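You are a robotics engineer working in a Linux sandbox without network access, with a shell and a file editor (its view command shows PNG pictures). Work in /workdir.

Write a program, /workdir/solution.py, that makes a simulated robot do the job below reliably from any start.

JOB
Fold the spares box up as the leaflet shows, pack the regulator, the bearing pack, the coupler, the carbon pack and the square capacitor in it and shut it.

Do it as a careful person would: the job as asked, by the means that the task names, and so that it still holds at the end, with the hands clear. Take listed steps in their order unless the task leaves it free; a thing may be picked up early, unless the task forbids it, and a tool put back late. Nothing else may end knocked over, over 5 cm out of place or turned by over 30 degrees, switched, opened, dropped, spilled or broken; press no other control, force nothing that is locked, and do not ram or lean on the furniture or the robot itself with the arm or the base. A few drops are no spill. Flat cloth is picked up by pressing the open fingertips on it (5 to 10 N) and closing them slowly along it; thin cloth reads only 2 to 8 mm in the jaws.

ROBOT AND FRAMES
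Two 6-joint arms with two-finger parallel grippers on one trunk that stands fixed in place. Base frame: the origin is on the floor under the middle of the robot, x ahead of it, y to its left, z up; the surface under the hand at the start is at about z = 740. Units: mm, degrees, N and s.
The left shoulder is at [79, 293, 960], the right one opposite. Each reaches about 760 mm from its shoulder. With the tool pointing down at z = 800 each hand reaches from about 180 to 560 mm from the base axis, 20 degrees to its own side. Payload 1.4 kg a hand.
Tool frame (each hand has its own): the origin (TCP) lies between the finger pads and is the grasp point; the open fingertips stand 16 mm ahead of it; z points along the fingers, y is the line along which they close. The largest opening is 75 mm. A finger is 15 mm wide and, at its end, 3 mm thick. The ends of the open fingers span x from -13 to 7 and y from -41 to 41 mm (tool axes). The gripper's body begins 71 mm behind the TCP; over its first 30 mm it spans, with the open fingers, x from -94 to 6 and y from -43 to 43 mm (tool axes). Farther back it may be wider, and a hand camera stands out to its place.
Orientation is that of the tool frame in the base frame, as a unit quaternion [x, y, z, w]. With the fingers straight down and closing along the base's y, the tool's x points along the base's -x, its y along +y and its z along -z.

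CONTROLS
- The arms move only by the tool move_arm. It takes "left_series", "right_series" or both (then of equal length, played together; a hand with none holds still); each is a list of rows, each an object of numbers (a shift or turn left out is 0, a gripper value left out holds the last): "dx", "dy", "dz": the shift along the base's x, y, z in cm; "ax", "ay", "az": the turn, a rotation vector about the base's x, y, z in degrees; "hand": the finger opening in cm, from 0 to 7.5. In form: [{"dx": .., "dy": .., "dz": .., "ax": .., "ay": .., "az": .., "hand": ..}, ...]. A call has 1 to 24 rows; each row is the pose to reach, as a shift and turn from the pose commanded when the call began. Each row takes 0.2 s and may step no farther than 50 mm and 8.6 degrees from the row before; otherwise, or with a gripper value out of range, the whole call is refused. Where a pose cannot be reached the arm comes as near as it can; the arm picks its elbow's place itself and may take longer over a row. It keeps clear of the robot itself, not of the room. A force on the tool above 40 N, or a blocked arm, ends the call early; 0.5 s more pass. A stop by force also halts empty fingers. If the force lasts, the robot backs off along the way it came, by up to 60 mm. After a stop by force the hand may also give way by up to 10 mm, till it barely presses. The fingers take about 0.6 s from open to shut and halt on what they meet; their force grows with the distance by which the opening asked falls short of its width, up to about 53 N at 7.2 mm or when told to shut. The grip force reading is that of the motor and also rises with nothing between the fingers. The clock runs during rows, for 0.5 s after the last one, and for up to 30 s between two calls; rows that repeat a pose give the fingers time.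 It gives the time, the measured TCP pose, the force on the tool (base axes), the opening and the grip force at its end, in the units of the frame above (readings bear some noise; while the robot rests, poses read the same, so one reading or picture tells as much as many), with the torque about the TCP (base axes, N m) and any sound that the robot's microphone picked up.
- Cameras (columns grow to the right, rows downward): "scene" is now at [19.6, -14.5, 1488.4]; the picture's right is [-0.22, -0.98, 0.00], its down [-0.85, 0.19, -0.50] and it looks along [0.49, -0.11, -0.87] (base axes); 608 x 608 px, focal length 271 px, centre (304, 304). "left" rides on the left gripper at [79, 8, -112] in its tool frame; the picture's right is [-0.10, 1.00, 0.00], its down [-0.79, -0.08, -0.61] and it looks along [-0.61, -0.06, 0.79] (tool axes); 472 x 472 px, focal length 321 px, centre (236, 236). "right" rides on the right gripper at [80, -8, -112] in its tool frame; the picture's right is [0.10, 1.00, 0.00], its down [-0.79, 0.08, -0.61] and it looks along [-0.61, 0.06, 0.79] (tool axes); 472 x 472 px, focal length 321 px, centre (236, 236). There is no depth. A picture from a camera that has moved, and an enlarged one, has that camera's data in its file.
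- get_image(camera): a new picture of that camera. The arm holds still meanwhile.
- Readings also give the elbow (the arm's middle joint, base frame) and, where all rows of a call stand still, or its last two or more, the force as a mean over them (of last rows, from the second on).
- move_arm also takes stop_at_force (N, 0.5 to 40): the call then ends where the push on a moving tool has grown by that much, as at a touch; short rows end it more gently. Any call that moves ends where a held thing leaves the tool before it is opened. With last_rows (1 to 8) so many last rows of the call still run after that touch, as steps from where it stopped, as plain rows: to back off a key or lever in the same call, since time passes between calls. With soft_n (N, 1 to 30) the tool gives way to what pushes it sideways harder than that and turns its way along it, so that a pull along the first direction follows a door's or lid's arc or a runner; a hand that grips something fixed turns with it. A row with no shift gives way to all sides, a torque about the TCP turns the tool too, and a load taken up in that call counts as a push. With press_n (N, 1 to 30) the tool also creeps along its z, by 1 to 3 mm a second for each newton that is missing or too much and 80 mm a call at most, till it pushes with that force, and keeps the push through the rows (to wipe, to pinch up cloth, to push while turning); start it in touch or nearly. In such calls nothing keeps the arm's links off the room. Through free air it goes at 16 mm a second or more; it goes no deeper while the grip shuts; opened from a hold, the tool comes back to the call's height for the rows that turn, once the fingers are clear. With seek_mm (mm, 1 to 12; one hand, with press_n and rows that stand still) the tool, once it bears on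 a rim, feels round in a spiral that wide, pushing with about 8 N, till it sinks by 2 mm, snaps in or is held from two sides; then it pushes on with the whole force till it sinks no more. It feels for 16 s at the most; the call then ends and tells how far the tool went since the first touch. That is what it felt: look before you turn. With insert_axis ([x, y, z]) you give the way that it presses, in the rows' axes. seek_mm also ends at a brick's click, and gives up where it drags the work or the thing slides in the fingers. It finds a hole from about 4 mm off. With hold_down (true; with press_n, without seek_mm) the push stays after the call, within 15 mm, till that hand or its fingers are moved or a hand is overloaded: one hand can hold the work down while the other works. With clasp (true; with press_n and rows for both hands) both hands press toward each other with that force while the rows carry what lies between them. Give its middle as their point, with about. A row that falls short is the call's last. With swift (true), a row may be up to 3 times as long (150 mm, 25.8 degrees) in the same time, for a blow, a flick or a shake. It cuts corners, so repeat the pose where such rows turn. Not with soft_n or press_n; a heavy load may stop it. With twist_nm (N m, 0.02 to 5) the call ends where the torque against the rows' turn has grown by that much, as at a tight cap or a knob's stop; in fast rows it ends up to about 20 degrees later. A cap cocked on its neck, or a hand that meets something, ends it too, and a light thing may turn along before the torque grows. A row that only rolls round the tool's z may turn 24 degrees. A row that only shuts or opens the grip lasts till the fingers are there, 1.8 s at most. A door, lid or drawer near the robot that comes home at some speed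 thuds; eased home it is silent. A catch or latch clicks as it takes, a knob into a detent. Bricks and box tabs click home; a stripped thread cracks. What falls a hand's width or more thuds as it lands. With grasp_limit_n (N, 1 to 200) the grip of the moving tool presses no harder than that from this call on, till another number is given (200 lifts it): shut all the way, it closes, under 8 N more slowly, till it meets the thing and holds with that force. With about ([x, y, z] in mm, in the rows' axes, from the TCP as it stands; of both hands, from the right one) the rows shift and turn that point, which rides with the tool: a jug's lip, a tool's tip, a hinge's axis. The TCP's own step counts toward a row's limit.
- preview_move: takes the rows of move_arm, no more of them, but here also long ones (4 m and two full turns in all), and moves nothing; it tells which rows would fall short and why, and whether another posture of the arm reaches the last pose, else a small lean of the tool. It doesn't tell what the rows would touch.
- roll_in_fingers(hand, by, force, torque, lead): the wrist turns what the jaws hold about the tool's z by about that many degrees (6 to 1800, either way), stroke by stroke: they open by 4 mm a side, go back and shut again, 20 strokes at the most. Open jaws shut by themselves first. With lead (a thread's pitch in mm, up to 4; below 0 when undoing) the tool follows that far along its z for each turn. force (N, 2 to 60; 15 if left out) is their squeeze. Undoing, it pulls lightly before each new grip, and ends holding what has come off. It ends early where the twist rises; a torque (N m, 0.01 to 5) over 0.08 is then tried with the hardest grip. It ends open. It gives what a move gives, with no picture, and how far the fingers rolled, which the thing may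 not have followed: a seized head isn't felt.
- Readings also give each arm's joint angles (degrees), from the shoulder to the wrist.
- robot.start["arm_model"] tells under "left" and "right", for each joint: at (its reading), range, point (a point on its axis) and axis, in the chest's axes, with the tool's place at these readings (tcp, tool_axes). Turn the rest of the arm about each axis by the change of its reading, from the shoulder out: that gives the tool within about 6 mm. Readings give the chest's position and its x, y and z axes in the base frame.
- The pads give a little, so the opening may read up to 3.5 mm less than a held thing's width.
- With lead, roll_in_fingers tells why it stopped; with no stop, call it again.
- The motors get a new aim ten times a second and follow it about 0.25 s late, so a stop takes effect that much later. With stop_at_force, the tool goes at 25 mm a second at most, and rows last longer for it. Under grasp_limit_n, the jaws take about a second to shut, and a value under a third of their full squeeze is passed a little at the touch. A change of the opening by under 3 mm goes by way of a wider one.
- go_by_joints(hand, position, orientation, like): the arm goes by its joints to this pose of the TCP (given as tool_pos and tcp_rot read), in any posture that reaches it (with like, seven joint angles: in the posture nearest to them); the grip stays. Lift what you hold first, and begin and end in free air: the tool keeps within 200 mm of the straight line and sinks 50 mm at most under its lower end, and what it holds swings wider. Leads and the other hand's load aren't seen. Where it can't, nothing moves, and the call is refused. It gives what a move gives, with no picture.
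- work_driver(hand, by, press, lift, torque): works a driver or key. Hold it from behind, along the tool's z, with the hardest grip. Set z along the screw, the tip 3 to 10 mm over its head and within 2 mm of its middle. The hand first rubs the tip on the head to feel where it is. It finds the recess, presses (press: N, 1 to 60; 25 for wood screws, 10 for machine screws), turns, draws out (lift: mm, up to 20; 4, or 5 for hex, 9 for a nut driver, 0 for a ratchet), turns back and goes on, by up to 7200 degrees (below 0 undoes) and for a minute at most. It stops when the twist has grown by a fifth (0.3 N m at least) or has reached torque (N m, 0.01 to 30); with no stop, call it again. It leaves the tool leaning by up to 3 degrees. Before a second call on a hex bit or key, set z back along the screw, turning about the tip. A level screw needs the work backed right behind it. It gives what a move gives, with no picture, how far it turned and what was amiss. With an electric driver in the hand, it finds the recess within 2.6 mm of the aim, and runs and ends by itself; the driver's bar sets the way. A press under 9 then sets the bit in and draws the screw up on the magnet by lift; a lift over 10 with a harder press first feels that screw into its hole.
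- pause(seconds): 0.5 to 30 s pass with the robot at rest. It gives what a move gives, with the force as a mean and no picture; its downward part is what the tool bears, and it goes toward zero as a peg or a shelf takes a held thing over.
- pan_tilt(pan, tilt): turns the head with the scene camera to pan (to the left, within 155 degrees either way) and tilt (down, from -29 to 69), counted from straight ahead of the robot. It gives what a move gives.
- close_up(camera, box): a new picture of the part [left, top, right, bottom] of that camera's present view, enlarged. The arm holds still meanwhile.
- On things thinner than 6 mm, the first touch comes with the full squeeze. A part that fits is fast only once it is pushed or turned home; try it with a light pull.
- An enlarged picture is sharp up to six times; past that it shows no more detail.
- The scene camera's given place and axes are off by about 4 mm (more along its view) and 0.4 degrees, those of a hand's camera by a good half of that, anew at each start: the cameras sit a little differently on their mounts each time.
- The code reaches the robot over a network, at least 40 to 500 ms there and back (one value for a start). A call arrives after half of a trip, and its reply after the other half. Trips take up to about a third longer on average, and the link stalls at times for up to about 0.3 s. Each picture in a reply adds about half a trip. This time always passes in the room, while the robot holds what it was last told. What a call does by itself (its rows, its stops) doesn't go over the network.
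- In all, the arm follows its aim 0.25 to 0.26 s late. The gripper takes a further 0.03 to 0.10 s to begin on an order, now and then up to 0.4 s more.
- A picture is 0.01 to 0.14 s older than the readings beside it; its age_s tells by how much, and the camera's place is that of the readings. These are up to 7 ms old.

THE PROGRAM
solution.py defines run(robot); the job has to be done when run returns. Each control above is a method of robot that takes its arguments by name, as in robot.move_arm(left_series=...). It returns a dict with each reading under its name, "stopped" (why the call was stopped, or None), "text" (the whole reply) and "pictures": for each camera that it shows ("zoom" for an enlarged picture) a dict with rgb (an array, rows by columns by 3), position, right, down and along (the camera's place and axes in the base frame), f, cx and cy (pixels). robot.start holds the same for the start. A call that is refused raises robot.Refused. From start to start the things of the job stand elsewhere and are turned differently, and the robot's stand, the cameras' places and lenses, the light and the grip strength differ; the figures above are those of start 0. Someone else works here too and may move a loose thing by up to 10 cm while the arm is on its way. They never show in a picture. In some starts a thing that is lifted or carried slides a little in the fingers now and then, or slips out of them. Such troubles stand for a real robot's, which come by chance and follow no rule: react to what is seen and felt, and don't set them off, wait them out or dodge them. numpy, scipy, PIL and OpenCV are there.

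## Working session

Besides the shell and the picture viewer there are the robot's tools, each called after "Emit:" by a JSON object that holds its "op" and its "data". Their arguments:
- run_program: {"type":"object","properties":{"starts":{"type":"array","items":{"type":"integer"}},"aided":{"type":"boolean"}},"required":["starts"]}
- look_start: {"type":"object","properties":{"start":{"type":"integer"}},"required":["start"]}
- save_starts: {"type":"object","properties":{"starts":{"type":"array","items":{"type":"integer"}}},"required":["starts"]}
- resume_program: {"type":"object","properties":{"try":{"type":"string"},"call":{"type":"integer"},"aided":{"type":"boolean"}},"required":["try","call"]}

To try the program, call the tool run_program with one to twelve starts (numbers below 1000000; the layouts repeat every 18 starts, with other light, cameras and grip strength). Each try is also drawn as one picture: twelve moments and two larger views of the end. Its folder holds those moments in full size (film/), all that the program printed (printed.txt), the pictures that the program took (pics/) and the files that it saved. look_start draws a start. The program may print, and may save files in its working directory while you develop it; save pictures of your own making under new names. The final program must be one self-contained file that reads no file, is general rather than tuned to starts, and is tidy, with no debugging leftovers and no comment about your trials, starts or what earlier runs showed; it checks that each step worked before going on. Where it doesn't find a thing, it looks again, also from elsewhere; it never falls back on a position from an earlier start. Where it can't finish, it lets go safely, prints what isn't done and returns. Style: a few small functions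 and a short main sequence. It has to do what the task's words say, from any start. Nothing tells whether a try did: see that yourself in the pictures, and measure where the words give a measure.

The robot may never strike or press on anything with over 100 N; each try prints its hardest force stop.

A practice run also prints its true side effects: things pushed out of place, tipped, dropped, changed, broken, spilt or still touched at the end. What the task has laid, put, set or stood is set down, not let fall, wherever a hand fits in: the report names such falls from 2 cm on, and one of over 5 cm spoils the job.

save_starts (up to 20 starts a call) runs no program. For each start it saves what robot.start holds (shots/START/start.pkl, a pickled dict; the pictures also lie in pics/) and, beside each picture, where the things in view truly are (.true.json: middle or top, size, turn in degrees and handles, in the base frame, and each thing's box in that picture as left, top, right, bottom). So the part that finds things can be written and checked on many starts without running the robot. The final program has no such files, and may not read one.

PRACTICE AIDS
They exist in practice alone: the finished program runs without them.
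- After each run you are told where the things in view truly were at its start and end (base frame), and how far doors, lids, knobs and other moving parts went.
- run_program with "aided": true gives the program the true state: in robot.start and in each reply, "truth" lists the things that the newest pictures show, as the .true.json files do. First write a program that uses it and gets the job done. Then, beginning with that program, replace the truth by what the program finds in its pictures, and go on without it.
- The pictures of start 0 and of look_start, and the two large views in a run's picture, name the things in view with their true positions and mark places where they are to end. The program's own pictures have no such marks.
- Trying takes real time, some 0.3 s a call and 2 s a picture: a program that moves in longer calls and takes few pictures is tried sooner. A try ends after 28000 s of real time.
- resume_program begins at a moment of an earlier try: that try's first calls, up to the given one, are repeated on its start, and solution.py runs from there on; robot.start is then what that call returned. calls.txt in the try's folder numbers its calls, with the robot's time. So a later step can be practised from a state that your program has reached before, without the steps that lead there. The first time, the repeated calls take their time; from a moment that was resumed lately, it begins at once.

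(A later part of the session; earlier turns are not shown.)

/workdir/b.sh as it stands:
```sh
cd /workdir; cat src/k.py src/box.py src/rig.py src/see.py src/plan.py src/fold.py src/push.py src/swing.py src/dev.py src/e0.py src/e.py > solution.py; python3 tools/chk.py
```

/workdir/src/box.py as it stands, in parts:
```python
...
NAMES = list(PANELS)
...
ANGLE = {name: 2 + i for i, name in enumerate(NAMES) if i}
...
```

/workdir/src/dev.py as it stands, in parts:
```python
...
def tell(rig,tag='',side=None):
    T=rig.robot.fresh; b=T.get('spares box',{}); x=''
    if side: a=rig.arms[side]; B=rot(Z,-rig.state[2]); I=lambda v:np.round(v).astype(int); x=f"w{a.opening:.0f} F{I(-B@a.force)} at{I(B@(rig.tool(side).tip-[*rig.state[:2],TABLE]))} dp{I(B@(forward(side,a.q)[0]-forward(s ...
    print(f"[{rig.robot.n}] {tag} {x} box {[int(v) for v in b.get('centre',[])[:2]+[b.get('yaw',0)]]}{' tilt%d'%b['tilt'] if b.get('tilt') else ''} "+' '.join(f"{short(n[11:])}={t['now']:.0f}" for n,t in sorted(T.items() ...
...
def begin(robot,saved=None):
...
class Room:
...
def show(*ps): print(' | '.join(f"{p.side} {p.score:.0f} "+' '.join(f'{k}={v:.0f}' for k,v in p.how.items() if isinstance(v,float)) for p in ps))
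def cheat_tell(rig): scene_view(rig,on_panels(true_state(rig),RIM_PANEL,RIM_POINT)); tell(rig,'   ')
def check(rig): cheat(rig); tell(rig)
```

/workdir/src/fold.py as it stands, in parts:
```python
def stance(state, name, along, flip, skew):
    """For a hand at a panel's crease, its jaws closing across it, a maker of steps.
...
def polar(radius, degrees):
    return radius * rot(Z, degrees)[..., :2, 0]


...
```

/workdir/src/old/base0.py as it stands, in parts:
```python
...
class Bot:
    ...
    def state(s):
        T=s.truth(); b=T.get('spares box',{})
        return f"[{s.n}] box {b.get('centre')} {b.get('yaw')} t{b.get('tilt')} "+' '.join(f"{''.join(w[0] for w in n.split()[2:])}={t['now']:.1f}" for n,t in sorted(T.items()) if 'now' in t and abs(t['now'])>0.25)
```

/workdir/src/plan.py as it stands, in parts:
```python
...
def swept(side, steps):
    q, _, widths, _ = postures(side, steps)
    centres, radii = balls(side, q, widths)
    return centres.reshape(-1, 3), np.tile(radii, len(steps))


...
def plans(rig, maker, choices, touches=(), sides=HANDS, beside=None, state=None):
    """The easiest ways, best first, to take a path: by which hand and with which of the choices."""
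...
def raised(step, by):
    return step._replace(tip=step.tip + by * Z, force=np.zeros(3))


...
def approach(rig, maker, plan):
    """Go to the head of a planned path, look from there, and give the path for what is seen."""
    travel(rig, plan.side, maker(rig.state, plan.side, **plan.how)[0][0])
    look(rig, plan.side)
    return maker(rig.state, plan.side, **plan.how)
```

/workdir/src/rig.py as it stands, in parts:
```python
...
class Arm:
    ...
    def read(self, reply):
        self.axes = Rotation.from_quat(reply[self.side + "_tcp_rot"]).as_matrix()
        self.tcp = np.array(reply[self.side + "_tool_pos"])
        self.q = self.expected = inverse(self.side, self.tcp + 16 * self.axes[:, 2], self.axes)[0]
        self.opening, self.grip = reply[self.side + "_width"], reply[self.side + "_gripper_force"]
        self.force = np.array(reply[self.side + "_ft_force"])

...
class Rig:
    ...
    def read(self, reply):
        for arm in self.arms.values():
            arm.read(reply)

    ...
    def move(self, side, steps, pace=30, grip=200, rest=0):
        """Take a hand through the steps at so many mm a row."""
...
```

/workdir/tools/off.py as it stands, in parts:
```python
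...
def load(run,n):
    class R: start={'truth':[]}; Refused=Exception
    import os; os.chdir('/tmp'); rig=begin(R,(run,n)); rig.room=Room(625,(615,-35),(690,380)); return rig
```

```bash
cd /workdir && cat src/push.py src/swing.py src/dev.py src/e0.py src/e.py src/e_roll.py; ls tools; cat tools/off.py tools/v.py tools/u.py tools/l.py
```

```text
DOWN = np.diag([-1.0, 1, -1])
SHUT_FINGERS = np.array([(x, y * (2.5 + up / 7), -up) for up in np.arange(0, 50, 4.0)
                         for x in (6, -6 - 0.9 * up) for y in (1, -1)])


def leaning(side, point, lean, sway=0):
    """The turn that makes hanging fingers at a point lean away from the shoulder and sway across that."""
    way = heading(point - BASE[side])
    return rot(Z, way) @ rot(Y, -lean) @ rot(X, sway) @ rot(Z, -way)


def with_angles(state, angles):
    state = state.copy()
    state[[ANGLE[name] for name in angles]] = list(angles.values())
    return state


def hold_path(state, side, x, y, roll, lean, sway):
    """Shut fingers come down on the floor of the box."""
    R, t = panel_frames(state)["floor"]
    spot = t + np.stack([x, y, x * 0 + CARD / 2], -1) @ R.T
    hold = Step(spot, leaning(side, spot, lean, sway) @ rot(Z, heading(spot - BASE[side]) + roll) @ DOWN, 0, -18 * Z)
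    return [raised(hold, 75), raised(hold, 10), hold],


HOLDS = dict(x=(-50, 0, 50), y=(-110, -50, 0, 55, 150), roll=(-80, 0, 80), lean=(0, 15, 30, 42), sway=(-20, 0, 20))


def plan_with_hold(rig, maker, choices, touches, holds=HOLDS, state=None):
    """The easiest plan for one hand that leaves the other room to hold the box down."""
    state = rig.state if state is None else state
    pairs = []
    for work in plans(rig, maker, choices, touches, state=state)[:6]:
        centres, radii = swept(work.side, sum(maker(state, work.side, **work.how)[:2], []))
        beside = centres, radii + 25
        pairs.append((work, plans(rig, hold_path, holds, (), [other(work.side)], beside, state)[0]))
        if pairs[-1][1].score > min(8, work.score):
            break
    return max(pairs, key=lambda pair: min(plan.score for plan in pair))


@contextmanager
def held_down(rig, hold):
    above, near, down = hold_path(rig.state, hold.side, **hold.how)[0]
    park(rig, other(hold.side))
    travel(rig, hold.side, above)
    rig.move(hold.side, [near, down._replace(force=-3 * Z)], 12)
    rig.move(hold.side, [down._replace(tip=rig.tool(hold.side).tip)], 12)
    yield
    rig.move(hold.side, [raised(down, 0), above], 15)


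def ear_path(state, side, name, peak, first, last, lean, sway):
    """Shut fingers come down behind an ear and push it round its crease, low down and tips first."""
    _, out, crease, outline = PANELS[name]
    path = []
    for angle in np.linspace(state[ANGLE[name]] - 22, peak, 9):
        R, t = panel_frames(with_angles(state, {name: angle}))[name]
        spot, push = t + R @ (out * (crease + 44) + (103 * np.sign(outline[0][0]), 0, -CARD / 2)), R[:, 2]
        axes = leaning(side, spot, lean, sway) @ rot(Z, heading(-push) + first + (last - first) * max(0, angle) / peak) @ DOWN
        ahead = np.degrees(np.arcsin(axes[..., :2, 2] @ push[:2]))
        axes = rot(np.cross(push, Z), np.maximum(0, np.interp(angle, (35, 90), (14, -25)) - ahead)) @ axes
        corners = SHUT_FINGERS @ np.swapaxes(axes, -1, -2)
        leading = np.where(corners[..., 2] < 34, corners @ R @ (Z - 0.5 * out), -99).argmax(-1)
        lead = np.einsum("...ij,...j->...i", axes, SHUT_FINGERS[leading])
        force = push * np.interp(angle - state[ANGLE[name]], (0, 15), (0, 1.2))
        path.append(Step((spot - lead) * (1, 1, 0) + (TABLE + 13) * Z, axes, 0, force))
    off = path[-1]._replace(tip=path[-1].tip + (18 * R @ out - 12 * push) * (1, 1, 0))
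    return [raised(path[0], 60)], path, [raised(off, 0), raised(off, 60)]


EAR_PUSHES = dict(first=(-80, -30, 30, 80), last=(-110, -55, 0, 55, 110), lean=(-28, -14, 0, 12, 24), sway=(-22, 0, 22))


def fold_ear(rig, name, peak=155, holds=HOLDS):
    path = partial(ear_path, name=name, peak=peak)
    work, hold = plan_with_hold(rig, path, EAR_PUSHES, (name, PANELS[name][0]), holds)
    show(work, hold)
    with held_down(rig, hold):
        _, push, leave = approach(rig, path, work)
        rig.move(work.side, push, 10, rest=12)
        tell(rig, name, work.side)
        rig.move(work.side, leave, 20)


def pinch_path(state, side, name, moves, **how):
    """Pinch a standing wall, carry it through some moves (each a turn and a shift), and let go at the last."""
    at, out = stance(state, name, **how), polar(40, state[ANGLE[name]])[0]
    down = [at((out, 80), 0, 45), at((out, 18), 0, 45), at((out / 2, 18), 0, 22), at((0, 18), 0, 0)]

    def carried(step, R, t):
        return step._replace(tip=step.tip @ R.T + t, axes=R @ step.axes)
    up = [at((0, 18), 0, 0), at((2, 18), 0, 40), at((2, 80), 0, 40)]
    return down, [carried(down[-1], *move) for move in moves], [carried(step, *moves[-1]) for step in up]


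def tipping(state, name, angle):
    """The move of the tray that folds a crease to this angle while its flap stays on the table."""
    (R, t), (S, s) = (panel_frames(with_angles(state, {name: a}))[name] for a in (0, angle))
    return R @ S.T, t - R @ S.T @ s


PINCHES = dict(along=(-55, -25, 0, 25, 55), flip=(0, 180), skew=(0, 10, -10, 20, -20, 30, -30))


def sliding(state, place):
    """The moves that take the box step by step to another place."""
    R, t = panel_frames(state)["floor"]
    frames = [panel_frames(between)["floor"] for between in np.linspace(state, np.r_[place, state[3:]], 7)]
    return [(S @ R.T, s - S @ R.T @ t + up * Z) for (S, s), up in zip(frames + frames[-1:], [6] * 7 + [0])]


def plan_slide(rig, place):
    """The easiest way to take the box by a standing wall to a place, or else part of the way."""
    found = []
    for share in (1, 0.55, 0.3):
        stop = rig.state[PLACE] + share * (place - rig.state[PLACE])
        for wall in ("left side", "right side"):
            if rig.state[ANGLE[wall]] > 55:
                path = partial(pinch_path, name=wall, moves=sliding(rig.state, stop))
                found.append((plans(rig, path, PINCHES, NAMES)[0], path, stop))
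        best = max(found, key=lambda way: way[0].score)
        if best[0].score > 0:
            break
    return best


def slide(rig, place):
    for _ in range(5):
        plan, path, stop = plan_slide(rig, place)
        show(plan)
        park(rig, other(plan.side))
        for steps in approach(rig, path, plan):
            rig.move(plan.side, steps, 12, grip=30, rest=2)
        rig.state[PLACE] = stop
        rig.doubt(PLACE, [6, 6, 3])
        check(rig)
        if np.linalg.norm((rig.state[PLACE] - place) * (1, 1, 2.5)) < 16:
            return


def box_room(rig, state):
    """The least room that the box has to the things about it and before it would tip off the table."""
    spots = on_panels(state, RIM_PANEL[::5], RIM_POINT[::5])
    centres, radii = rig.room.things()
    return min(rig.room.distance(spots).min() - 15, to_block(spots, *PLATE).min() - 20,
               (cdist(spots, centres) - radii).min() - 10, rig.room.inside_edge(spots.mean(0)) - 55,
               rig.room.inside_edge(panel_frames(state)["floor"][1]) - 20)


PLACES = np.array(list(product(range(280, 541, 30), range(-300, 301, 35), range(90, 286, 12))), float)


def make_way(rig, score, enough=3, good=9):
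    """Slide the box to the nearest place at which a step is easy, unless it is easy enough where it is."""
    best, here = score(rig.state), rig.state[PLACE]
    if best >= enough:
        return
    goal, least = here, min(0, box_room(rig, rig.state) - 3)
    for place in PLACES[np.argsort(np.linalg.norm((PLACES - here) * (1, 1, 2), axis=1))]:
        states = np.linspace(np.r_[place, rig.state[3:]], rig.state, 6)
        if box_room(rig, states[0]) > 0 and all(box_room(rig, state) > least for state in states[1:-1]):
            best, goal = max((best, goal), (score(states[0]), place), key=lambda pair: pair[0])
            if best >= good:
                break
    print('way', goal, round(best))
    if goal is not here:
        slide(rig, goal)


def arrange(rig, path, choices, touches):
    """Put the box where a path is easy, take the other hand away, and give the plan."""
    make_way(rig, lambda state: plans(rig, path, choices, touches, state=state)[0].score)
    plan = plans(rig, path, choices, touches)[0]
    show(plan)
    park(rig, other(plan.side))
    return plan


def plan_bow(rig, name, peak, state):
    """The easiest way to take the tray by a side and tip it onto a flat flap."""
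    moves = [tipping(state, name, peak * share) for share in np.sin(np.linspace(0, np.pi, 9))]
    far = on_panels(state, RIM_PANEL, RIM_POINT)[RIM_POINT @ PANELS[name][1] < -150][::3]
    card = far @ moves[4][0].T + moves[4][1], -15 if name == "front wall" else -50
    found = []
    for wall in ("left side", "right side"):
        path = partial(pinch_path, name=wall, moves=moves)
        for plan in plans(rig, path, PINCHES, NAMES, state=state):
            room = ease(rig, plan.side, path(state, plan.side, **plan.how)[1][4:5], card)
            found.append((plan._replace(score=min(plan.score, room)), path))
    return max(found, key=lambda way: way[0].score)


def bow(rig, name, peak):
    plan, path = plan_bow(rig, name, peak, rig.state)
    show(plan)
    park(rig, other(plan.side))
    down, tip, up = approach(rig, path, plan)
    rig.move(plan.side, down, 12, rest=3)
    rig.move(plan.side, [step._replace(force=-4 * Z) for step in tip[:5]], 10, rest=25)
    tell(rig, 'tipped', plan.side); cheat_tell(rig)
    rig.move(plan.side, tip[5:] + up, 14)


def raise_path(state, side, **how):
    """A leaning finger goes under the front wall and raises it."""
    at, start = partial(stance(state, "front wall", **how), finger=1), state[ANGLE["front wall"]]
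    top = state[ANGLE["wall top"]] + state[ANGLE["inner wall"]]
    rise = []
    for angle in np.linspace(start, 86, 6):
        corner = polar(50, angle)
        up = max(5, corner[1] * 0.66)
        ends = [corner * min(1, up / corner[1]), corner, corner + polar(54, angle + top)]
        rise.append((max(x - (z - up) * np.tan(np.radians(LEAN)) for x, z in ends) + 2, up))
    clear = max(50, (polar(50, start) + polar(54, start + top))[0]) + 12
    return ([at((clear + 10, 80), LEAN, 75)], [at(place, LEAN, 75) for place in [(clear, 8)] + rise],
            [at(place, LEAN, 75) for place in ((45, 35), (85, 60), (90, 100))])


def roll_path(state, side, **how):
    """One finger raises the front wall, the other turns the inner wall down behind it, and the jaws press it home."""
    at, (above, rise, _) = partial(stance(state, "front wall", **how), finger=1), raise_path(state, side, **how)
    rise += [at((4, 34), LEAN, 48), at((4, 34), 34, 48), at((4, 33), 22, 46)]
    over = [at((3, 28), 15, 44), at((3, 22), 11, 42), at((3, 16), 7, 34), at((2, 14), 2, 27)]
    home = [at((x, 16), lean, width, force=(0, -5), gap=max(width, 10))
            for x, lean, width in ((8, -10, 29), (8, -10, 22), (8, -10, 16), (8, -10, 10), (8, -10, 0), (2, 0, 0), (6, -7, 0))]
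    return above, rise, over, home, [at((12, 14), 0, 36), at((12, 110), 0, 36)]


LEAN = 48
ROLLS = dict(along=(-10, 10), flip=(0, 180), skew=(0, 12, -12, 24, -24))
FLOOR_HOLDS = dict(HOLDS, y=(-10, 15))


def roll_front(rig):
    work, hold = plan_with_hold(rig, roll_path, ROLLS, NAMES, FLOOR_HOLDS)
    show(work, hold)
    with held_down(rig, hold):
        _, rise, over, home, leave = approach(rig, roll_path, work)
        force = rig.guide(work.side, rise, most=14)
    rig.guide(work.side, [step._replace(force=force) for step in over], most=16)
    rig.move(work.side, home, 8, rest=5)
    tell(rig, f'home g{rig.arms[work.side].grip}', work.side)
    cheat_tell(rig)
    rig.move(work.side, leave, 15)


# ---- development only
import pickle, json, copy
np.set_printoptions(precision=1, suppress=True, linewidth=200)
class Spy:
    def __init__(s, robot, n=0): s.r=robot; s.n=n; s.start=robot.start; s.Refused=robot.Refused; s.T={}; s.log=open('log.jsonl','w'); s.marks=open('marks.pkl','wb'); s.note(robot.start)
    def note(s, r):
        s.fresh={t['name']:t for t in r.get('truth',[])}; s.T.update(s.fresh); s.last=r
    def __getattr__(s, name):
        def f(**k):
            s.n+=1; r=getattr(s.r,name)(**k)
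            if name!='preview_move':
                s.note(r); [print('  SOUND',s.n,k,v) for k,v in r.items() if 'sound' in k or 'hear' in k]; d={a:v for a,v in r.items() if a!='pictures'}; d.update(n=s.n,call=name)
                if 'rig' in s.__dict__: d['arms']={h:{a:getattr(x,a) for a in('goal','load','told','way','friction')} for h,x in s.rig.arms.items()}; d['state']=s.rig.state
                s.log.write(json.dumps(d,default=lambda a:a.tolist())+'\n'); s.log.flush()
            return r
        return f
def short(n): return ''.join(w[0] for w in n.split())
def true_state(rig):
    T=rig.robot.fresh; s=rig.state.copy()
    if 'spares box' in T: b=T['spares box']; s[:3]=*b['centre'][:2],s[2]+(b['yaw']-s[2]+180)%360-180
    for n,i in ANGLE.items():
        if 'spares box '+n in T: s[i]=T['spares box '+n]['now']
    return s
def cheat(rig):
    scene_view(rig,on_panels(true_state(rig),RIM_PANEL,RIM_POINT)); rig.state=true_state(rig)
    rig.spread[:17]=0; rig.spread[:,:17]=0; rig.doubt(list(range(17)),[.5,.5,.4]+[.2 if 'spares box '+n in rig.robot.fresh else 3 for n in NAMES[1:]])
SEEN={}
def tell(rig,tag='',side=None):
    T=rig.robot.fresh; b=T.get('spares box',{}); x=''
    if side: a=rig.arms[side]; B=rot(Z,-rig.state[2]); I=lambda v:np.round(v).astype(int); x=f"w{a.opening:.0f} F{I(-B@a.force)} at{I(B@(rig.tool(side).tip-[*rig.state[:2],TABLE]))} dp{I(B@(forward(side,a.q)[0]-forward(side,a.goal)[0]))}"
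    print(f"[{rig.robot.n}] {tag} {x} box {[int(v) for v in b.get('centre',[])[:2]+[b.get('yaw',0)]]}{' tilt%d'%b['tilt'] if b.get('tilt') else ''} "+' '.join(f"{short(n[11:])}={t['now']:.0f}" for n,t in sorted(T.items()) if abs(t.get('now',0)-SEEN.get(n,0))>.9)); SEEN.update({n:t['now'] for n,t in T.items() if abs(t.get('now',0)-SEEN.get(n,0))>.9})
def mark(rig):
    d={k:v for k,v in rig.__dict__.items() if k not in('robot','arms','overview','room')}
    pickle.dump((rig.robot.n,d,{h:a.__dict__ for h,a in rig.arms.items()},rig.overview.__dict__),rig.robot.marks); rig.robot.marks.flush()
def begin(robot,saved=None):
    rig=Rig.__new__(Rig)
    if saved:
        import glob
        f=open(glob.glob('/workdir/runs/%s*/marks.pkl'%saved[0])[0],'rb'); M={}
        try:
            while 1: m=pickle.load(f); M[m[0]]=m[1:]
        except EOFError: pass
        d,arms,ov=M[saved[1]]; rig.__dict__.update(d); rig.robot=Spy(robot,saved[1]); rig.arms={}
        for h in arms: rig.arms[h]=Arm.__new__(Arm); rig.arms[h].__dict__.update(arms[h]); rig.arms[h].friction=FRICTION.copy() if rig.arms[h].friction.ndim==1 else rig.arms[h].friction; rig.arms[h].grip=0
        rig.overview=View.__new__(View); rig.overview.__dict__.update(ov)
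    else:
        rig.__init__(Spy(robot)); rig.overview=View(rig,'scene',robot.start['pictures']['scene'])
    rig.robot.rig=rig
    return rig
_move=Rig.move
def _m(s,*a,**k):
    mark(s); r=_move(s,*a,**k); mark(s); return r
Rig.move=_m
class Room:
    def __init__(s,wall,a,b): r=2**-.5; s.U=np.array([r,r,0]); s.V=np.array([r,-r,0]); s.wall=wall; s.a=a[0]*s.V+a[1]*s.U+TABLE*Z; s.e=unit(b[0]*s.V+b[1]*s.U+TABLE*Z-s.a); s.up=unit(np.cross(s.e,Z)*.5+Z*.87); s.R=np.c_[s.e,s.up,np.cross(s.e,s.up)]
    edge=230; items=np.array([[669,-109,750],[592,174,745],[712,-67,745],[570,69,745],[629,18,750]],float)
    def things(s): return s.items,np.full(len(s.items),30)
    def inside_edge(s,p): return p@s.V-s.edge
    def distance(s,p): return np.minimum(s.wall-p@s.U,to_block((p-s.a)@s.R,(0,0,0),(420,300,0)))
def show(*ps): print(' | '.join(f"{p.side} {p.score:.0f} "+' '.join(f'{k}={v:.0f}' for k,v in p.how.items() if isinstance(v,float)) for p in ps))
def cheat_tell(rig): scene_view(rig,on_panels(true_state(rig),RIM_PANEL,RIM_POINT)); tell(rig,'   ')
def check(rig): cheat(rig); tell(rig)

def fold(rig,name,goal,sides=HANDS,wait=10,D=None,along=STANCES['along'],n=6):
    D=D or depth_of(name); ang=lambda:rig.state[ANGLE[name]]+(rig.state[ANGLE['inner wall']] if name=='wall top' else 0)
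    family=[m for m in NAMES if name in (m,PANELS[m][0],PANELS.get(PANELS[m][0],[0])[0])]+[PANELS[name][0]]
    for k in range(n):
        if ang()>goal-5: break
        flat=ang()<=3.5 and 'side' in name
        path=partial(peel_path,name=name,depth=D) if flat else partial(squeeze_path,name=name,depth=D,angle=max(0,ang()),peak=min(175,(goal+14)/.7))
        if ang()<15 and 'side' not in name: path=partial(snap_path,name=name,depth=D,peak=min(175,(goal+14)/.7))
        p=arrange(rig,path,dict(PEELS if ang()<15 and 'side' in name else STANCES,along=along),NAMES if 'lid' in name else family); h=p.side
        if flat: peel(rig,name,D,p)
        else:
            land,roll,leave=approach(rig,path,p); shift=touch_down(rig,h,land)
            for part in ([roll[:1],roll[1:3],roll[3:7],roll[7:]] if ang()<15 else [roll]):
                rig.move(h,shifted(part,shift),8,grip=15 if ang()<20 else 25); tell(rig,f'cmdw {part[-1].width:.0f} g{rig.arms[h].grip:.0f}',h)
            if ang()>20 or 'side' not in name: rig.robot.pause(seconds=wait)
            rig.move(h,shifted(leave,shift),20)
        cheat(rig); tell(rig,'    ')
def run(robot):
    rig=begin(robot,('053',387)); rig.room=Room(625,(615,-35),(690,380)); h='left'
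    try:
        check(rig); grab(rig,'right lid wing'); check(rig)
        if rig.state[ANGLE['right lid wing']]<20: return
        for n,g in (('right lid wing',97),('lid flap',103),('left lid wing',97)): fold(rig,n,g,n=2,along=(-15,15))
    except Trouble as e: print(e)
def run(robot):
    rig=begin(robot,('044',205)); rig.room=Room(625,(615,-35),(690,380))
    try:
        cheat(rig); tell(rig)
        roll_front(rig); cheat(rig); tell(rig)
    except Trouble as e: print(e)
__pycache__
chk.py
end.py
flatfit.py
force.py
fric.py
j.py
kin0.py
l.py
lay.py
off.py
tips.py
top.py
top2.py
u.py
v.py
# offline rig from a mark:  from off import *; rig=load('027',141)
import runpy,glob,pickle,time
exec(open('/workdir/solution.py').read())
def load(run,n):
    class R: start={'truth':[]}; Refused=Exception
    import os; os.chdir('/tmp'); rig=begin(R,(run,n)); rig.room=Room(625,(615,-35),(690,380)); return rig
import sys; sys.path.insert(0,'/workdir/tools')
from u import *
import os
# usage: v.py run pattern cols size [first] [last]
a=sys.argv[1:]; run=sorted(glob.glob(f'/workdir/runs/{a[0]}*'))[-1] if a[0]!='-' else sorted(glob.glob('/workdir/runs/*'))[-1]
fs=[f for f in sorted(glob.glob(f'{run}/pics/*.png')) if any(k in os.path.basename(f) for k in a[1].split(',')) and '000_' not in f]
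fs=fs[int(a[4]) if len(a)>4 else 0:int(a[5]) if len(a)>5 else None]
mont(fs,int(a[2]),int(a[3]),labels=[os.path.basename(f)[:-4] for f in fs])
import numpy as np, json, cv2, glob
from PIL import Image
np.set_printoptions(precision=1,suppress=True,linewidth=180)
def load(f):
    f=f[:-4] if f.endswith('.png') else f
    p={k:(np.array(v) if isinstance(v,list) else v) for k,v in json.load(open(f+'.json')).items()}
    p['rgb']=np.array(Image.open(f+'.png').convert('RGB')); return p
def proj(p,X):
    d=np.asarray(X,float)-p['position']; z=d@p['along']
    return np.stack([p['cx']+p['f']*(d@p['right'])/z,p['cy']+p['f']*(d@p['down'])/z],-1)
def ray(p,u,v): return p['along']+p['right']*(u-p['cx'])/p['f']+p['down']*(v-p['cy'])/p['f']
def onz(p,u,v,z):
    r=ray(p,u,v); return p['position']+r*(z-p['position'][2])/r[2]
def rect(p,o,ex,ey,xr,yr,s):
    xs=np.arange(xr[0],xr[1],1/s); ys=np.arange(yr[1],yr[0],-1/s)
    X=np.asarray(o,float)+xs[None,:,None]*np.asarray(ex)+ys[:,None,None]*np.asarray(ey)
    uv=(proj(p,X)-0.5).astype(np.float32)
    uv[(X-p['position'])@p['along']<=0]=-1
    return cv2.remap(p['rgb'],uv[...,0],uv[...,1],cv2.INTER_CUBIC)
def grid(im,xr,yr,s,st):
    for x in range(int(np.ceil(xr[0]/st))*st,xr[1],st):
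        u=int((x-xr[0])*s); cv2.line(im,(u,0),(u,10),(255,255,0)); cv2.putText(im,str(x),(u-10,22),0,0.35,(255,255,0))
        for y in range(int(np.ceil(yr[0]/st))*st,yr[1],st): cv2.circle(im,(u,int((yr[1]-y)*s)),1,(255,255,255),-1)
    for y in range(int(np.ceil(yr[0]/st))*st,yr[1],st):
        v=int((yr[1]-y)*s); cv2.line(im,(0,v),(10,v),(255,255,0)); cv2.putText(im,str(y),(12,v+4),0,0.35,(255,255,0))
    return im
def save(im,n='a'): Image.fromarray(im).save(f'/workdir/view/{n}.png')
def mont(ims,cols,size=None,n='a',labels=None):
    ims=[np.array(Image.open(i).convert('RGB')) if isinstance(i,str) else i for i in ims]
    if size: ims=[cv2.resize(i,(size,int(size*i.shape[0]/i.shape[1])),interpolation=cv2.INTER_AREA) for i in ims]
    h=max(i.shape[0] for i in ims); w=max(i.shape[1] for i in ims)
    W=np.zeros((h*((len(ims)+cols-1)//cols),w*cols,3),np.uint8)
    for k,i in enumerate(ims):
        W[h*(k//cols):h*(k//cols)+i.shape[0],w*(k%cols):w*(k%cols)+i.shape[1]]=i
        if labels: cv2.putText(W,str(labels[k]),(w*(k%cols)+4,h*(k//cols)+16),0,0.5,(255,255,0),1)
    save(W,n)
import sys,json,glob,numpy as np
a=sys.argv[1:]; run=glob.glob(f'/workdir/runs/{a[0]}*')[0]
for l in open(run+'/log.jsonl'):
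    d=json.loads(l)
    if int(a[1])<=d['n']<=int(a[2]):
        print(d['n'],d['call'],d.get('clock'),*[[int(v) for v in d[h+k]] for h in a[3:] for k in('_tool_pos','_ft_force') if h+k in d],' '.join(''.join(w[0] for w in t['name'][11:].split())+f"={t['now']:.1f}" for t in sorted(d.get('truth',[]),key=lambda t:t['name']) if abs(t.get('now',0))>1.5))
```

```bash
cd /workdir && ls runs/056*; ls runs/056*/film; cat runs/056*/printed.txt | tail -40; ls start0/pics
```

```text
calls.txt
film
film.png
log.jsonl
marks.pkl
pics
printed.txt
solution.py
00_999s.png
01_999s.png
02_1054s.png
03_1054s.png
04_1111s.png
05_1111s.png
06_1171s.png
07_1171s.png
08_1239s.png
09_1239s.png
10_1281s.png
11_1281s.png
[388]   box [440, -20, -169] bw=22 fw=90 iw=98 lbe=88 llw=42 l=-2 lf=45 rbe=89 rs=90 wt=81
right 13 along=15 flip=0 skew=-30
[394] g0.5 w27 F[-4  0 -6] at[ 99 206  19] dp[-3  0  1] box [448, -19, -170] tilt11 bw=20 ls=90 l=-3 rlw=4
[395] g3.0 w20 F[-4  1 -6] at[ 94 207  19] dp[-5  1  3] box [456, -19, -170] tilt21 bw=22 rlw=8
LEFT TOOL
[397] g4.8 w15 F[ 0 -1 -2] at[ 88 207  19] dp[-9  1  6] box [465, -18, -169] tilt22 l=-2 rlw=12
[398] g10.1 w7 F[-5  0 -5] at[ 85 207  16] dp[-9  1  5] box [465, -18, -169] tilt22 rlw=32
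[399] g28.6 w2 F[ 1 -2 -6] at[ 84 207  18] dp[-9  1  6] box [462, -19, -169] tilt22 l=0 rlw=47
[400] g28.9 w2 F[-6  0 -5] at[ 66 206  24] dp[-21   0  10] box [466, -16, -169] tilt22 rlw=79
[402]   box [436, -16, -168] l=-2 rlw=39
way [430. -20. 174.] 19
left 20 along=0 flip=180 skew=0
[410]   box [424, -18, 175] 
right 19 along=-15 flip=0 skew=0
miss 2.0 miss -0.5 [417] cmdw 16 g3 w17 F[  8   2 -11] at[ 69 234  11] dp[11 -2  4] box [424, -23, 176] tilt22 l=-0 rlw=122
[420]       box [424, -17, 176] l=-2 rlw=68
right 19 along=-15 flip=180 skew=0
miss -3.1 miss 2.2 miss -0.2 [428] cmdw 22 g0 w22 F[  8   0 -11] at[ 56 236  12] dp[7 0 4] box [424, -23, 176] tilt22 l=-0 rlw=151
[431]       box [424, -17, 176] l=-2 rlw=90
right 19 along=-15 flip=180 skew=0
miss -0.6 [437] cmdw 16 g1 w16 F[  6   1 -10] at[-14 261  10] dp[-1  9  4] box [424, -20, 176] tilt22 l=-0 lf=139
[440]       box [424, -14, 176] tilt2 l=-1 lf=81
right 19 along=-15 flip=180 skew=0
miss 0.7 [445] cmdw 19 g0 w22 F[  7   2 -12] at[-15 250  10] dp[-2  7  4] box [424, -20, 176] tilt22 l=-0 lf=161
[448]       box [424, -15, 176] l=-1 lf=97
right 19 along=-15 flip=0 skew=0
miss -1.7 [454] cmdw 17 g21 w28 F[ -5  -1 -18] at[-69 211  15] dp[-14   5   8] box [413, -13, 170] tilt21 llw=58 l=0
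[457]       box [414, -8, 168] llw=38 l=-2 lf=95
right 19 along=-15 flip=180 skew=0
miss 0.5 [464] cmdw 16 g1 w16 F[ -1  -2 -14] at[-66 205   8] dp[-8 -1  0] box [411, -11, 167] tilt21 llw=119 l=0
[467]       box [413, -5, 166] llw=67 l=-1
000_left.json
000_left.png
000_right.json
000_right.png
000_scene.json
000_scene.png
```

View /workdir/start0/pics/000_scene.png

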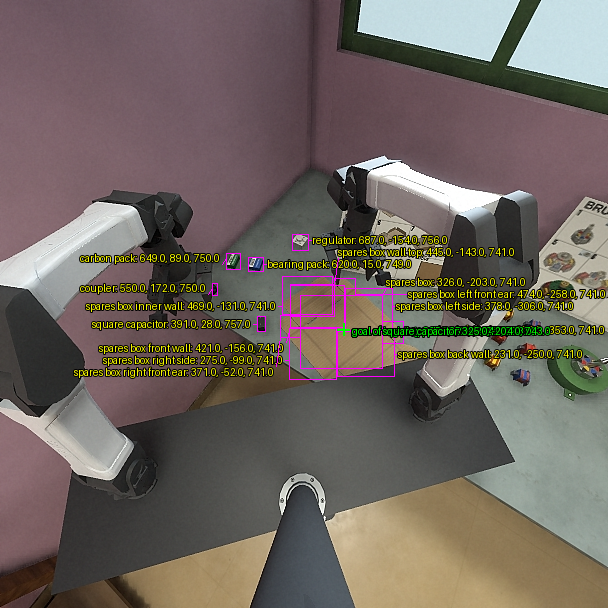

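View /workdir/runs/056_start12/film.png

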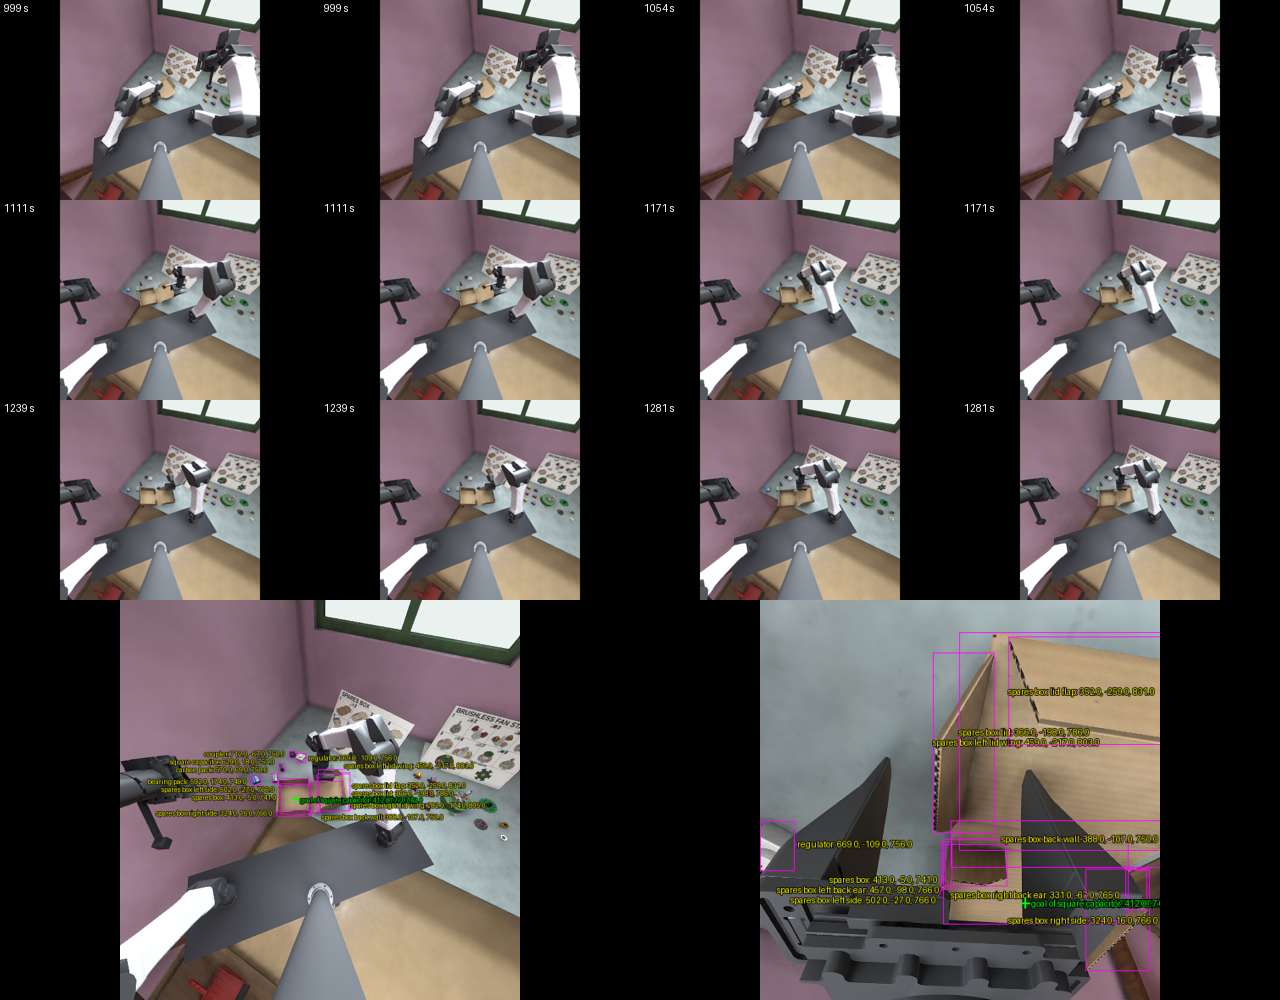

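```bash
cd /workdir && cat > src/lid.py <<'EOF'


def clamp_path(state, side, **how):
    """Take the tray by its double front wall."""
    at = stance(state, "front wall", **how)
    return [at((-3, 90), 0, 40), at((-3, 22), 0, 40), at((-3, 22), 0, 0)], [at((-3, 22), 0, 26), at((-3, 62), 0, 26), at((50, 90), 0, 26)]


def lid_path(state, side, **how):
    """Shut fingers come from behind the lid's edge, raise the back wall by it, and bring the lid over and down."""
    at, path = stance(state, "back wall", **how), []
    walls = np.linspace(state[ANGLE["back wall"]], 92, 6)
    for wall, lid in [*zip(walls, np.linspace(0, 10, 6)), *product([92], (22, 34, 46, 58, 68, 76, 83, 90))]:
        face, lean = max(wall + lid, 72), np.interp(wall + lid, (90, 150), (26, 15))
        tip = polar(48, wall) + polar(153, wall + lid) - polar(30, face) + polar(4, face - 90)
        path.append(at(tip, lean, 0, force=polar(1.6, face + 90)))
    start = polar(201, walls[0]) + (14, -28)
    return [at(start + (0, 90), 26, 0), at(start, 26, 0)], path[:9], path[9:], [raised(path[-1], 70)]


LID_PUSHES = dict(along=(-40, 0, 40), flip=(0, 180), skew=(0, 15, -15, 30, -30))
CLAMPS = dict(along=(-60, 0, 60), flip=(0, 180), skew=(0, 15, -15, 30, -30, 40, -40))
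EOF
cat > src/e.py <<'EOF'
def run(robot):
    rig=begin(robot,('056',466)); rig.room=Room(625,(615,-35),(690,380))
    try:
        check(rig)
        work=plans(rig,lid_path,LID_PUSHES,NAMES,['right'])[0]
        c,r=swept('right',lid_path(rig.state,'right',**work.how)[1][:8])
        hold=plans(rig,clamp_path,CLAMPS,NAMES,['left'],(c,r+10))[0]
        show(work,hold)
        take,drop=approach(rig,clamp_path,hold); rig.move('left',take,12,grip=25,rest=3); tell(rig,'held','left')
        a,b,c,d=approach(rig,lid_path,work); rig.move('right',a,15)
        for s in b[:8]: rig.move('right',[s],10); tell(rig,'up','right')
        cheat_tell(rig)
        rig.move('left',drop,12); cheat_tell(rig); rig.robot.get_image(camera='left')
        for s in b[8:]+c: rig.move('right',[s],8); tell(rig,'down','right'); rig.robot.get_image(camera='left')
        rig.move('right',[c[-1]._replace(force=-8*Z)],8,rest=5); tell(rig,'press','right'); rig.robot.get_image(camera='left'); cheat_tell(rig)
        rig.move('right',d,12); rig.robot.get_image(camera='left'); check(rig)
    except Trouble as e: print(e)
EOF
sed -i 's#src/swing.py#src/swing.py src/lid.py#' b.sh; sh b.sh
cat > /tmp/t.py <<'EOF'
exec(open('/workdir/tools/off.py').read()); rig=load('056',466)
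work=plans(rig,lid_path,LID_PUSHES,NAMES,['right'])[0]
for n in (7,8,9):
    c,r=swept('right',lid_path(rig.state,'right',**work.how)[1][:n])
    hold=plans(rig,clamp_path,CLAMPS,NAMES,['left'],(c,r+10))[0]
    show(work,hold)
EOF
python3 /tmp/t.py
```

```text
right 20 along=0 flip=180 skew=0 | left 20 along=0 flip=0 skew=0
right 20 along=0 flip=180 skew=0 | left 13 along=-60 flip=0 skew=-30
right 20 along=0 flip=180 skew=0 | left 7 along=-60 flip=0 skew=-30
```

Emit:
{"op": "resume_program", "data": {"try": "056_start12", "call": 466, "aided": true}}

```text
start 12: the program ran to its end; ended at 1337 s after 38 calls; force stops 0; side effects: none; picture: runs/057_start12/film.png
truly, at the start (base frame, mm): spares box middle [421.0, -156.0, 741.0], turned 153.0 degrees; regulator middle [669.0, -109.0, 756.0], turned -48.0 degrees; spares box inside top [420.0, -157.0, 743.0], turned 153.0 degrees; bearing pack middle [592.0, 174.0, 749.0], turned 11.0 degrees; coupler middle [712.0, -67.0, 750.0], turned 134.0 degrees; carbon pack middle [556.0, 54.0, 750.0], turned 9.0 degrees; square capacitor middle [629.0, 18.0, 757.0], turned -178.0 degrees; spares box back wall middle [373.0, -250.0, 741.0], turned to -0.0 degrees (shut 90.0, open 0.0); spares box left back ear middle [476.0, -302.0, 741.0], turned to 0.0 degrees (shut 90.0, open 0.0); spares box lid middle [327.0, -339.0, 741.0], turned to 0.0 degrees (shut 90.0, open 0.0); spares box right back ear middle [270.0, -197.0, 741.0], turned to 0.0 degrees (shut 90.0, open 0.0); spares box left side middle [524.0, -209.0, 741.0], turned to 0.0 degrees (shut 90.0, open 0.0); spares box right side middle [318.0, -103.0, 741.0], turned to 0.0 degrees (shut 90.0, open 0.0); spares box left lid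 wing middle [419.0, -390.0, 741.0], turned to 0.0 degrees (shut 90.0, open 0.0); spares box right lid wing middle [232.0, -294.0, 741.0], turned to 0.0 degrees (shut 90.0, open 0.0); spares box front wall middle [469.0, -62.0, 741.0], turned to -0.0 degrees (shut 90.0, open 0.0)
truly, at the end (base frame, mm): spares box middle [402.0, -10.0, 741.0], turned 164.0 degrees; regulator middle [669.0, -109.0, 756.0], turned -48.0 degrees; spares box inside top [402.0, -12.0, 743.0], turned 164.0 degrees; bearing pack middle [592.0, 174.0, 749.0], turned 11.0 degrees; coupler middle [712.0, -67.0, 750.0], turned 134.0 degrees; carbon pack middle [570.0, 69.0, 750.0], turned -7.0 degrees; square capacitor middle [629.0, 18.0, 757.0], turned -178.0 degrees; spares box wall top middle [424.0, 65.0, 789.0], turned to 92.6 degrees (shut 90.0, open 0.0); spares box right front ear middle [364.0, 82.0, 766.0], turned to 89.6 degrees (shut 90.0, open 0.0); spares box inner wall middle [423.0, 61.0, 766.0], turned to 86.6 degrees (shut 90.0, open 0.0); spares box front wall middle [425.0, 68.0, 766.0], turned to 89.4 degrees (shut 90.0, open 0.0); spares box left side middle [490.0, -36.0, 766.0], turned to 89.8 degrees (shut 90.0, open 0.0); spares box right side middle [314.0, 15.0, 766.0], turned to 90.0 degrees (shut 90.0, open 0.0); spares box left back ear middle [443.0, -104.0, 766.0], turned to 87.5 degrees (shut 90.0, open 0.0); spares box right back ear middle [319.0, -69.0, 765.0], turned to 88.2 degrees (shut 90.0, open 0.0); spares box back wall middle [373.0, -112.0, 744.0], turned to 5.7 degrees (shut 90.0, open 0.0)
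truly, parts that move: spares box back wall turns from 90 (shut) to 0 (open) degrees: -0 at the start, -0 to 22.5 on the way, 5.7 at the end; spares box left back ear turns from 90 (shut) to 0 (open) degrees: 0 at the start, 0 to 88.1 on the way, 87.5 at the end; spares box lid turns from 90 (shut) to 0 (open) degrees: 0 at the start, -2.8 to 53.8 on the way, 19.4 at the end; spares box right back ear turns from 90 (shut) to 0 (open) degrees: 0 at the start, 0 to 88.6 on the way, 88.2 at the end; spares box left side turns from 90 (shut) to 0 (open) degrees: 0 at the start, 0 to 89.8 on the way, 89.8 at the end; spares box right side turns from 90 (shut) to 0 (open) degrees: 0 at the start, 0 to 90.3 on the way, 90 at the end; spares box left lid wing turns from 90 (shut) to 0 (open) degrees: 0 at the start, -12.8 to 118.6 on the way, 23.7 at the end; spares box right lid wing turns from 90 (shut) to 0 (open) degrees: 0 at the start, 0 to 151 on the way, 89.6 at the end
[467]   box [413, -5, 166] bw=22 lbe=88 llw=67 ls=90 l=-1 lf=95 rbe=88 rlw=90 rs=90
right 20 along=0 flip=180 skew=0 | left 13 along=-60 flip=0 skew=-30
[470] held w9 F[-1  1 -4] at[ 61 -78  27] dp[1 0 0] box [412, -6, 166] fw=90 iw=99 rfe=90 wt=82
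[474] up w3 F[  3 -11 -15] at[-25 253  68] dp[-25 -11  22] box [372, -28, 147] iw=98 llw=-13 l=54 wt=82
[475] up w2 F[ 4 -2  4] at[-28 230  99] dp[-28  -6   5] box [371, -28, 146] llw=14 l=44
[476] up w2 F[ 5 -4  7] at[-26 206 126] dp[-26   8  -7] box [370, -24, 146] tilt2 iw=90 llw=26 l=28 wt=90
LEFT TOOL
[478] up w0 F[ 0  1 -1] at[-10 154 153] dp[-10   4  -6] box [402, -10, 164] tilt1 iw=88 llw=24 l=19 wt=93
[479] up w0 F[-8 -5  2] at[ -6 101 169] dp[-6 -4 -2] box [402, -10, 164] tilt1 bw=5
[480] up w0 F[-8 -7  1] at[ -5  55 167] dp[-5 -3 -3] box [402, -10, 164] tilt1 
[481] up w0 F[-9 -8  3] at[ -4  30 159] dp[-4 -3 -5] box [402, -10, 164] tilt1 
[482] up w0 F[-9 -9  2] at[ -3  10 143] dp[-3 -1 -8] box [402, -10, 164] tilt1 
[483]      box [402, -10, 164] tilt1 
[485]      box [402, -10, 164] iw=87
[487] down w0 F[ -8 -10   1] at[ -4  -8 126] dp[-4  1 -9] box [402, -10, 164] 
[489] down w0 F[-10 -11   0] at[ -4 -21 103] dp[ -4   4 -11] box [402, -10, 164] 
[491] down w0 F[ -8 -10  -1] at[ -2 -28  84] dp[ -2   6 -11] box [402, -10, 164] 
[493] down w0 F[ 0 -1 -3] at[ -4 -37  70] dp[-4  3 -9] box [402, -10, 164] 
[495] down w0 F[ 0 -1 -4] at[ -1 -35  51] dp[ -1   8 -13] box [402, -10, 164] 
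[497] down w0 F[-3 -5 -3] at[  1 -35  37] dp[  1   9 -12] box [402, -10, 164] 
[499] press w0 F[ 4  4 -1] at[ -1 -30  31] dp[  0  14 -18] box [402, -10, 164] 
[501]      box [402, -10, 164] 
[504]   box [402, -10, 164]
```

```bash
cd /workdir && python3 tools/l.py 057 470 474 right; sed -i "s/^        check(rig)$/        rig.move('right',[raised(rig.tool('right')._replace(width=75),70)],15); check(rig)/" src/e.py; sh b.sh
```

```text
470 move_arm 1291.1 [456, -224, 821] [0, 1, -3] fw=89.7 iw=99.0 lbe=87.7 llw=66.8 lf=95.2 rfe=89.6 rs=90.0 wt=81.5
471 move_arm 1296.6 [356, -260, 915] [1, 0, 12] fw=89.6 iw=97.5 lbe=87.7 llw=-10.8 l=45.7 lf=95.2 rfe=89.6 rs=90.0 wt=83.0
472 get_image None fw=89.6 iw=97.5 lbe=87.7 llw=-10.7 l=45.7 lf=95.2 rfe=89.6 rs=90.0 wt=83.0
473 move_arm 1300.2 [366, -267, 823] [2, -1, 12] fw=90.1 iw=98.1 lbe=87.7 llw=-2.9 l=42.8 lf=95.2 rfe=89.7 rs=90.0 wt=82.4
474 move_arm 1301.7 [375, -262, 818] [0, -11, 14] fw=89.8 iw=98.1 lbe=87.6 llw=-12.8 l=53.8 lf=95.2 rfe=89.6 rs=90.0 wt=82.4
```

Emit:
{"op": "resume_program", "data": {"try": "056_start12", "call": 466, "aided": true}}

```text
start 12: the program ran to its end; ended at 1336 s after 38 calls; force stops 0; side effects: spares box on the floor; picture: runs/058_start12/film.png
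truly, at the start (base frame, mm): spares box middle [421.0, -156.0, 741.0], turned 153.0 degrees; regulator middle [669.0, -109.0, 756.0], turned -48.0 degrees; spares box inside top [420.0, -157.0, 743.0], turned 153.0 degrees; bearing pack middle [592.0, 174.0, 749.0], turned 11.0 degrees; coupler middle [712.0, -67.0, 750.0], turned 134.0 degrees; carbon pack middle [556.0, 54.0, 750.0], turned 9.0 degrees; square capacitor middle [629.0, 18.0, 757.0], turned -178.0 degrees; spares box back wall middle [373.0, -250.0, 741.0], turned to -0.0 degrees (shut 90.0, open 0.0); spares box left back ear middle [476.0, -302.0, 741.0], turned to 0.0 degrees (shut 90.0, open 0.0); spares box lid middle [327.0, -339.0, 741.0], turned to 0.0 degrees (shut 90.0, open 0.0); spares box right back ear middle [270.0, -197.0, 741.0], turned to 0.0 degrees (shut 90.0, open 0.0); spares box left side middle [524.0, -209.0, 741.0], turned to 0.0 degrees (shut 90.0, open 0.0); spares box right side middle [318.0, -103.0, 741.0], turned to 0.0 degrees (shut 90.0, open 0.0); spares box left lid wing middle [419.0, -390.0, 741.0], turned to 0.0 degrees (shut 90.0, open 0.0); spares box right lid wing middle [232.0, -294.0, 741.0], turned to 0.0 degrees (shut 90.0, open 0.0); spares box front wall middle [469.0, -62.0, 741.0], turned to -0.0 degrees (shut 90.0, open 0.0)
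truly, at the end (base frame, mm): spares box middle [532.0, 187.0, 1.0], turned -155.0 degrees; regulator middle [669.0, -109.0, 756.0], turned -48.0 degrees; spares box inside top [533.0, 186.0, 3.0], turned -155.0 degrees; bearing pack middle [592.0, 174.0, 749.0], turned 11.0 degrees; coupler middle [712.0, -67.0, 750.0], turned 134.0 degrees; carbon pack middle [570.0, 69.0, 750.0], turned -7.0 degrees; square capacitor middle [629.0, 18.0, 757.0], turned -178.0 degrees
truly, parts that move: spares box back wall turns from 90 (shut) to 0 (open) degrees: -0 at the start, -0 to 21.7 on the way, 21.7 at the end; spares box left back ear turns from 90 (shut) to 0 (open) degrees: 0 at the start, 0 to 87.7 on the way, 87.7 at the end; spares box lid turns from 90 (shut) to 0 (open) degrees: 0 at the start, -1.2 to 32.1 on the way, 32.1 at the end; spares box right back ear turns from 90 (shut) to 0 (open) degrees: 0 at the start, 0 to 88.2 on the way, 88.2 at the end; spares box left side turns from 90 (shut) to 0 (open) degrees: 0 at the start, 0 to 89.8 on the way, 89.8 at the end; spares box right side turns from 90 (shut) to 0 (open) degrees: 0 at the start, 0 to 90 on the way, 90 at the end; spares box left lid wing turns from 90 (shut) to 0 (open) degrees: 0 at the start, 0 to 66.9 on the way, 66.8 at the end; spares box right lid wing turns from 90 (shut) to 0 (open) degrees: 0 at the start, 0 to 89.6 on the way, 89.6 at the end
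[468]   box [413, -5, 166] bw=22 lbe=88 llw=67 ls=90 l=-1 lf=95 rbe=88 rlw=90
right 20 along=0 flip=180 skew=0 | left 13 along=-60 flip=0 skew=-30
[471] held w9 F[-1  1 -4] at[ 61 -79  27] dp[1 0 0] box [411, -6, 166] fw=90 iw=99 rfe=90 rs=90 wt=81
[475] up w0 F[ 0 -4 -5] at[ -1 263  46] dp[-1  1  0] box [412, -6, 166] 
[476] up w0 F[ 1 -2  5] at[ -2 235  93] dp[-2 -2  0] box [413, -3, 166] l=1
[477] up w0 F[ 2 -1  5] at[ -1 193 132] dp[-1 -4  0] box [413, -3, 166] l=5
[478] up w0 F[-8 -5  2] at[  0 145 160] dp[ 0 -5  1] box [414, -3, 166] l=8
[479] up w0 F[-9 -7  2] at[  0 101 171] dp[ 0 -4  0] box [414, -3, 166] 
[480] up w0 F[-8 -8  1] at[  1  55 169] dp[ 1 -3 -2] box [414, -3, 166] l=12
[481] up w0 F[-8 -9  1] at[  1  33 161] dp[ 1 -1 -2] box [414, -3, 166] l=24
[482] up w0 F[ -7 -12  -1] at[  0  17 154] dp[0 6 3] box [414, -3, 166] l=32
[483]      box [414, -3, 166] 
  SOUND 484 heard thud
[485]      box [532, 187, -155] tilt3 
[487] down w0 F[ -8 -10   1] at[  5  -9 129] dp[ 5  0 -6] box [532, 187, -155] 
[489] down w0 F[ -9 -10   0] at[  2 -25 108] dp[ 2 -1 -7] box [532, 187, -155] 
[491] down w0 F[ -7 -10  -1] at[  4 -31  86] dp[ 4  3 -9] box [532, 187, -155] 
[493] down w0 F[-2 -4 -3] at[  1 -38  74] dp[ 1  1 -5] box [532, 187, -155] 
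[495] down w0 F[ 0 -1 -5] at[  4 -39  56] dp[ 4  3 -8] box [532, 187, -155] 
[497] down w0 F[ 1  0 -4] at[  4 -39  41] dp[ 4  4 -8] box [532, 187, -155] 
[499] press w0 F[ 3  3 -1] at[  2 -37  40] dp[ 2  6 -9] box [532, 187, -155] 
[501]      box [532, 187, -155] 
[504]   box [532, 187, -155]
```

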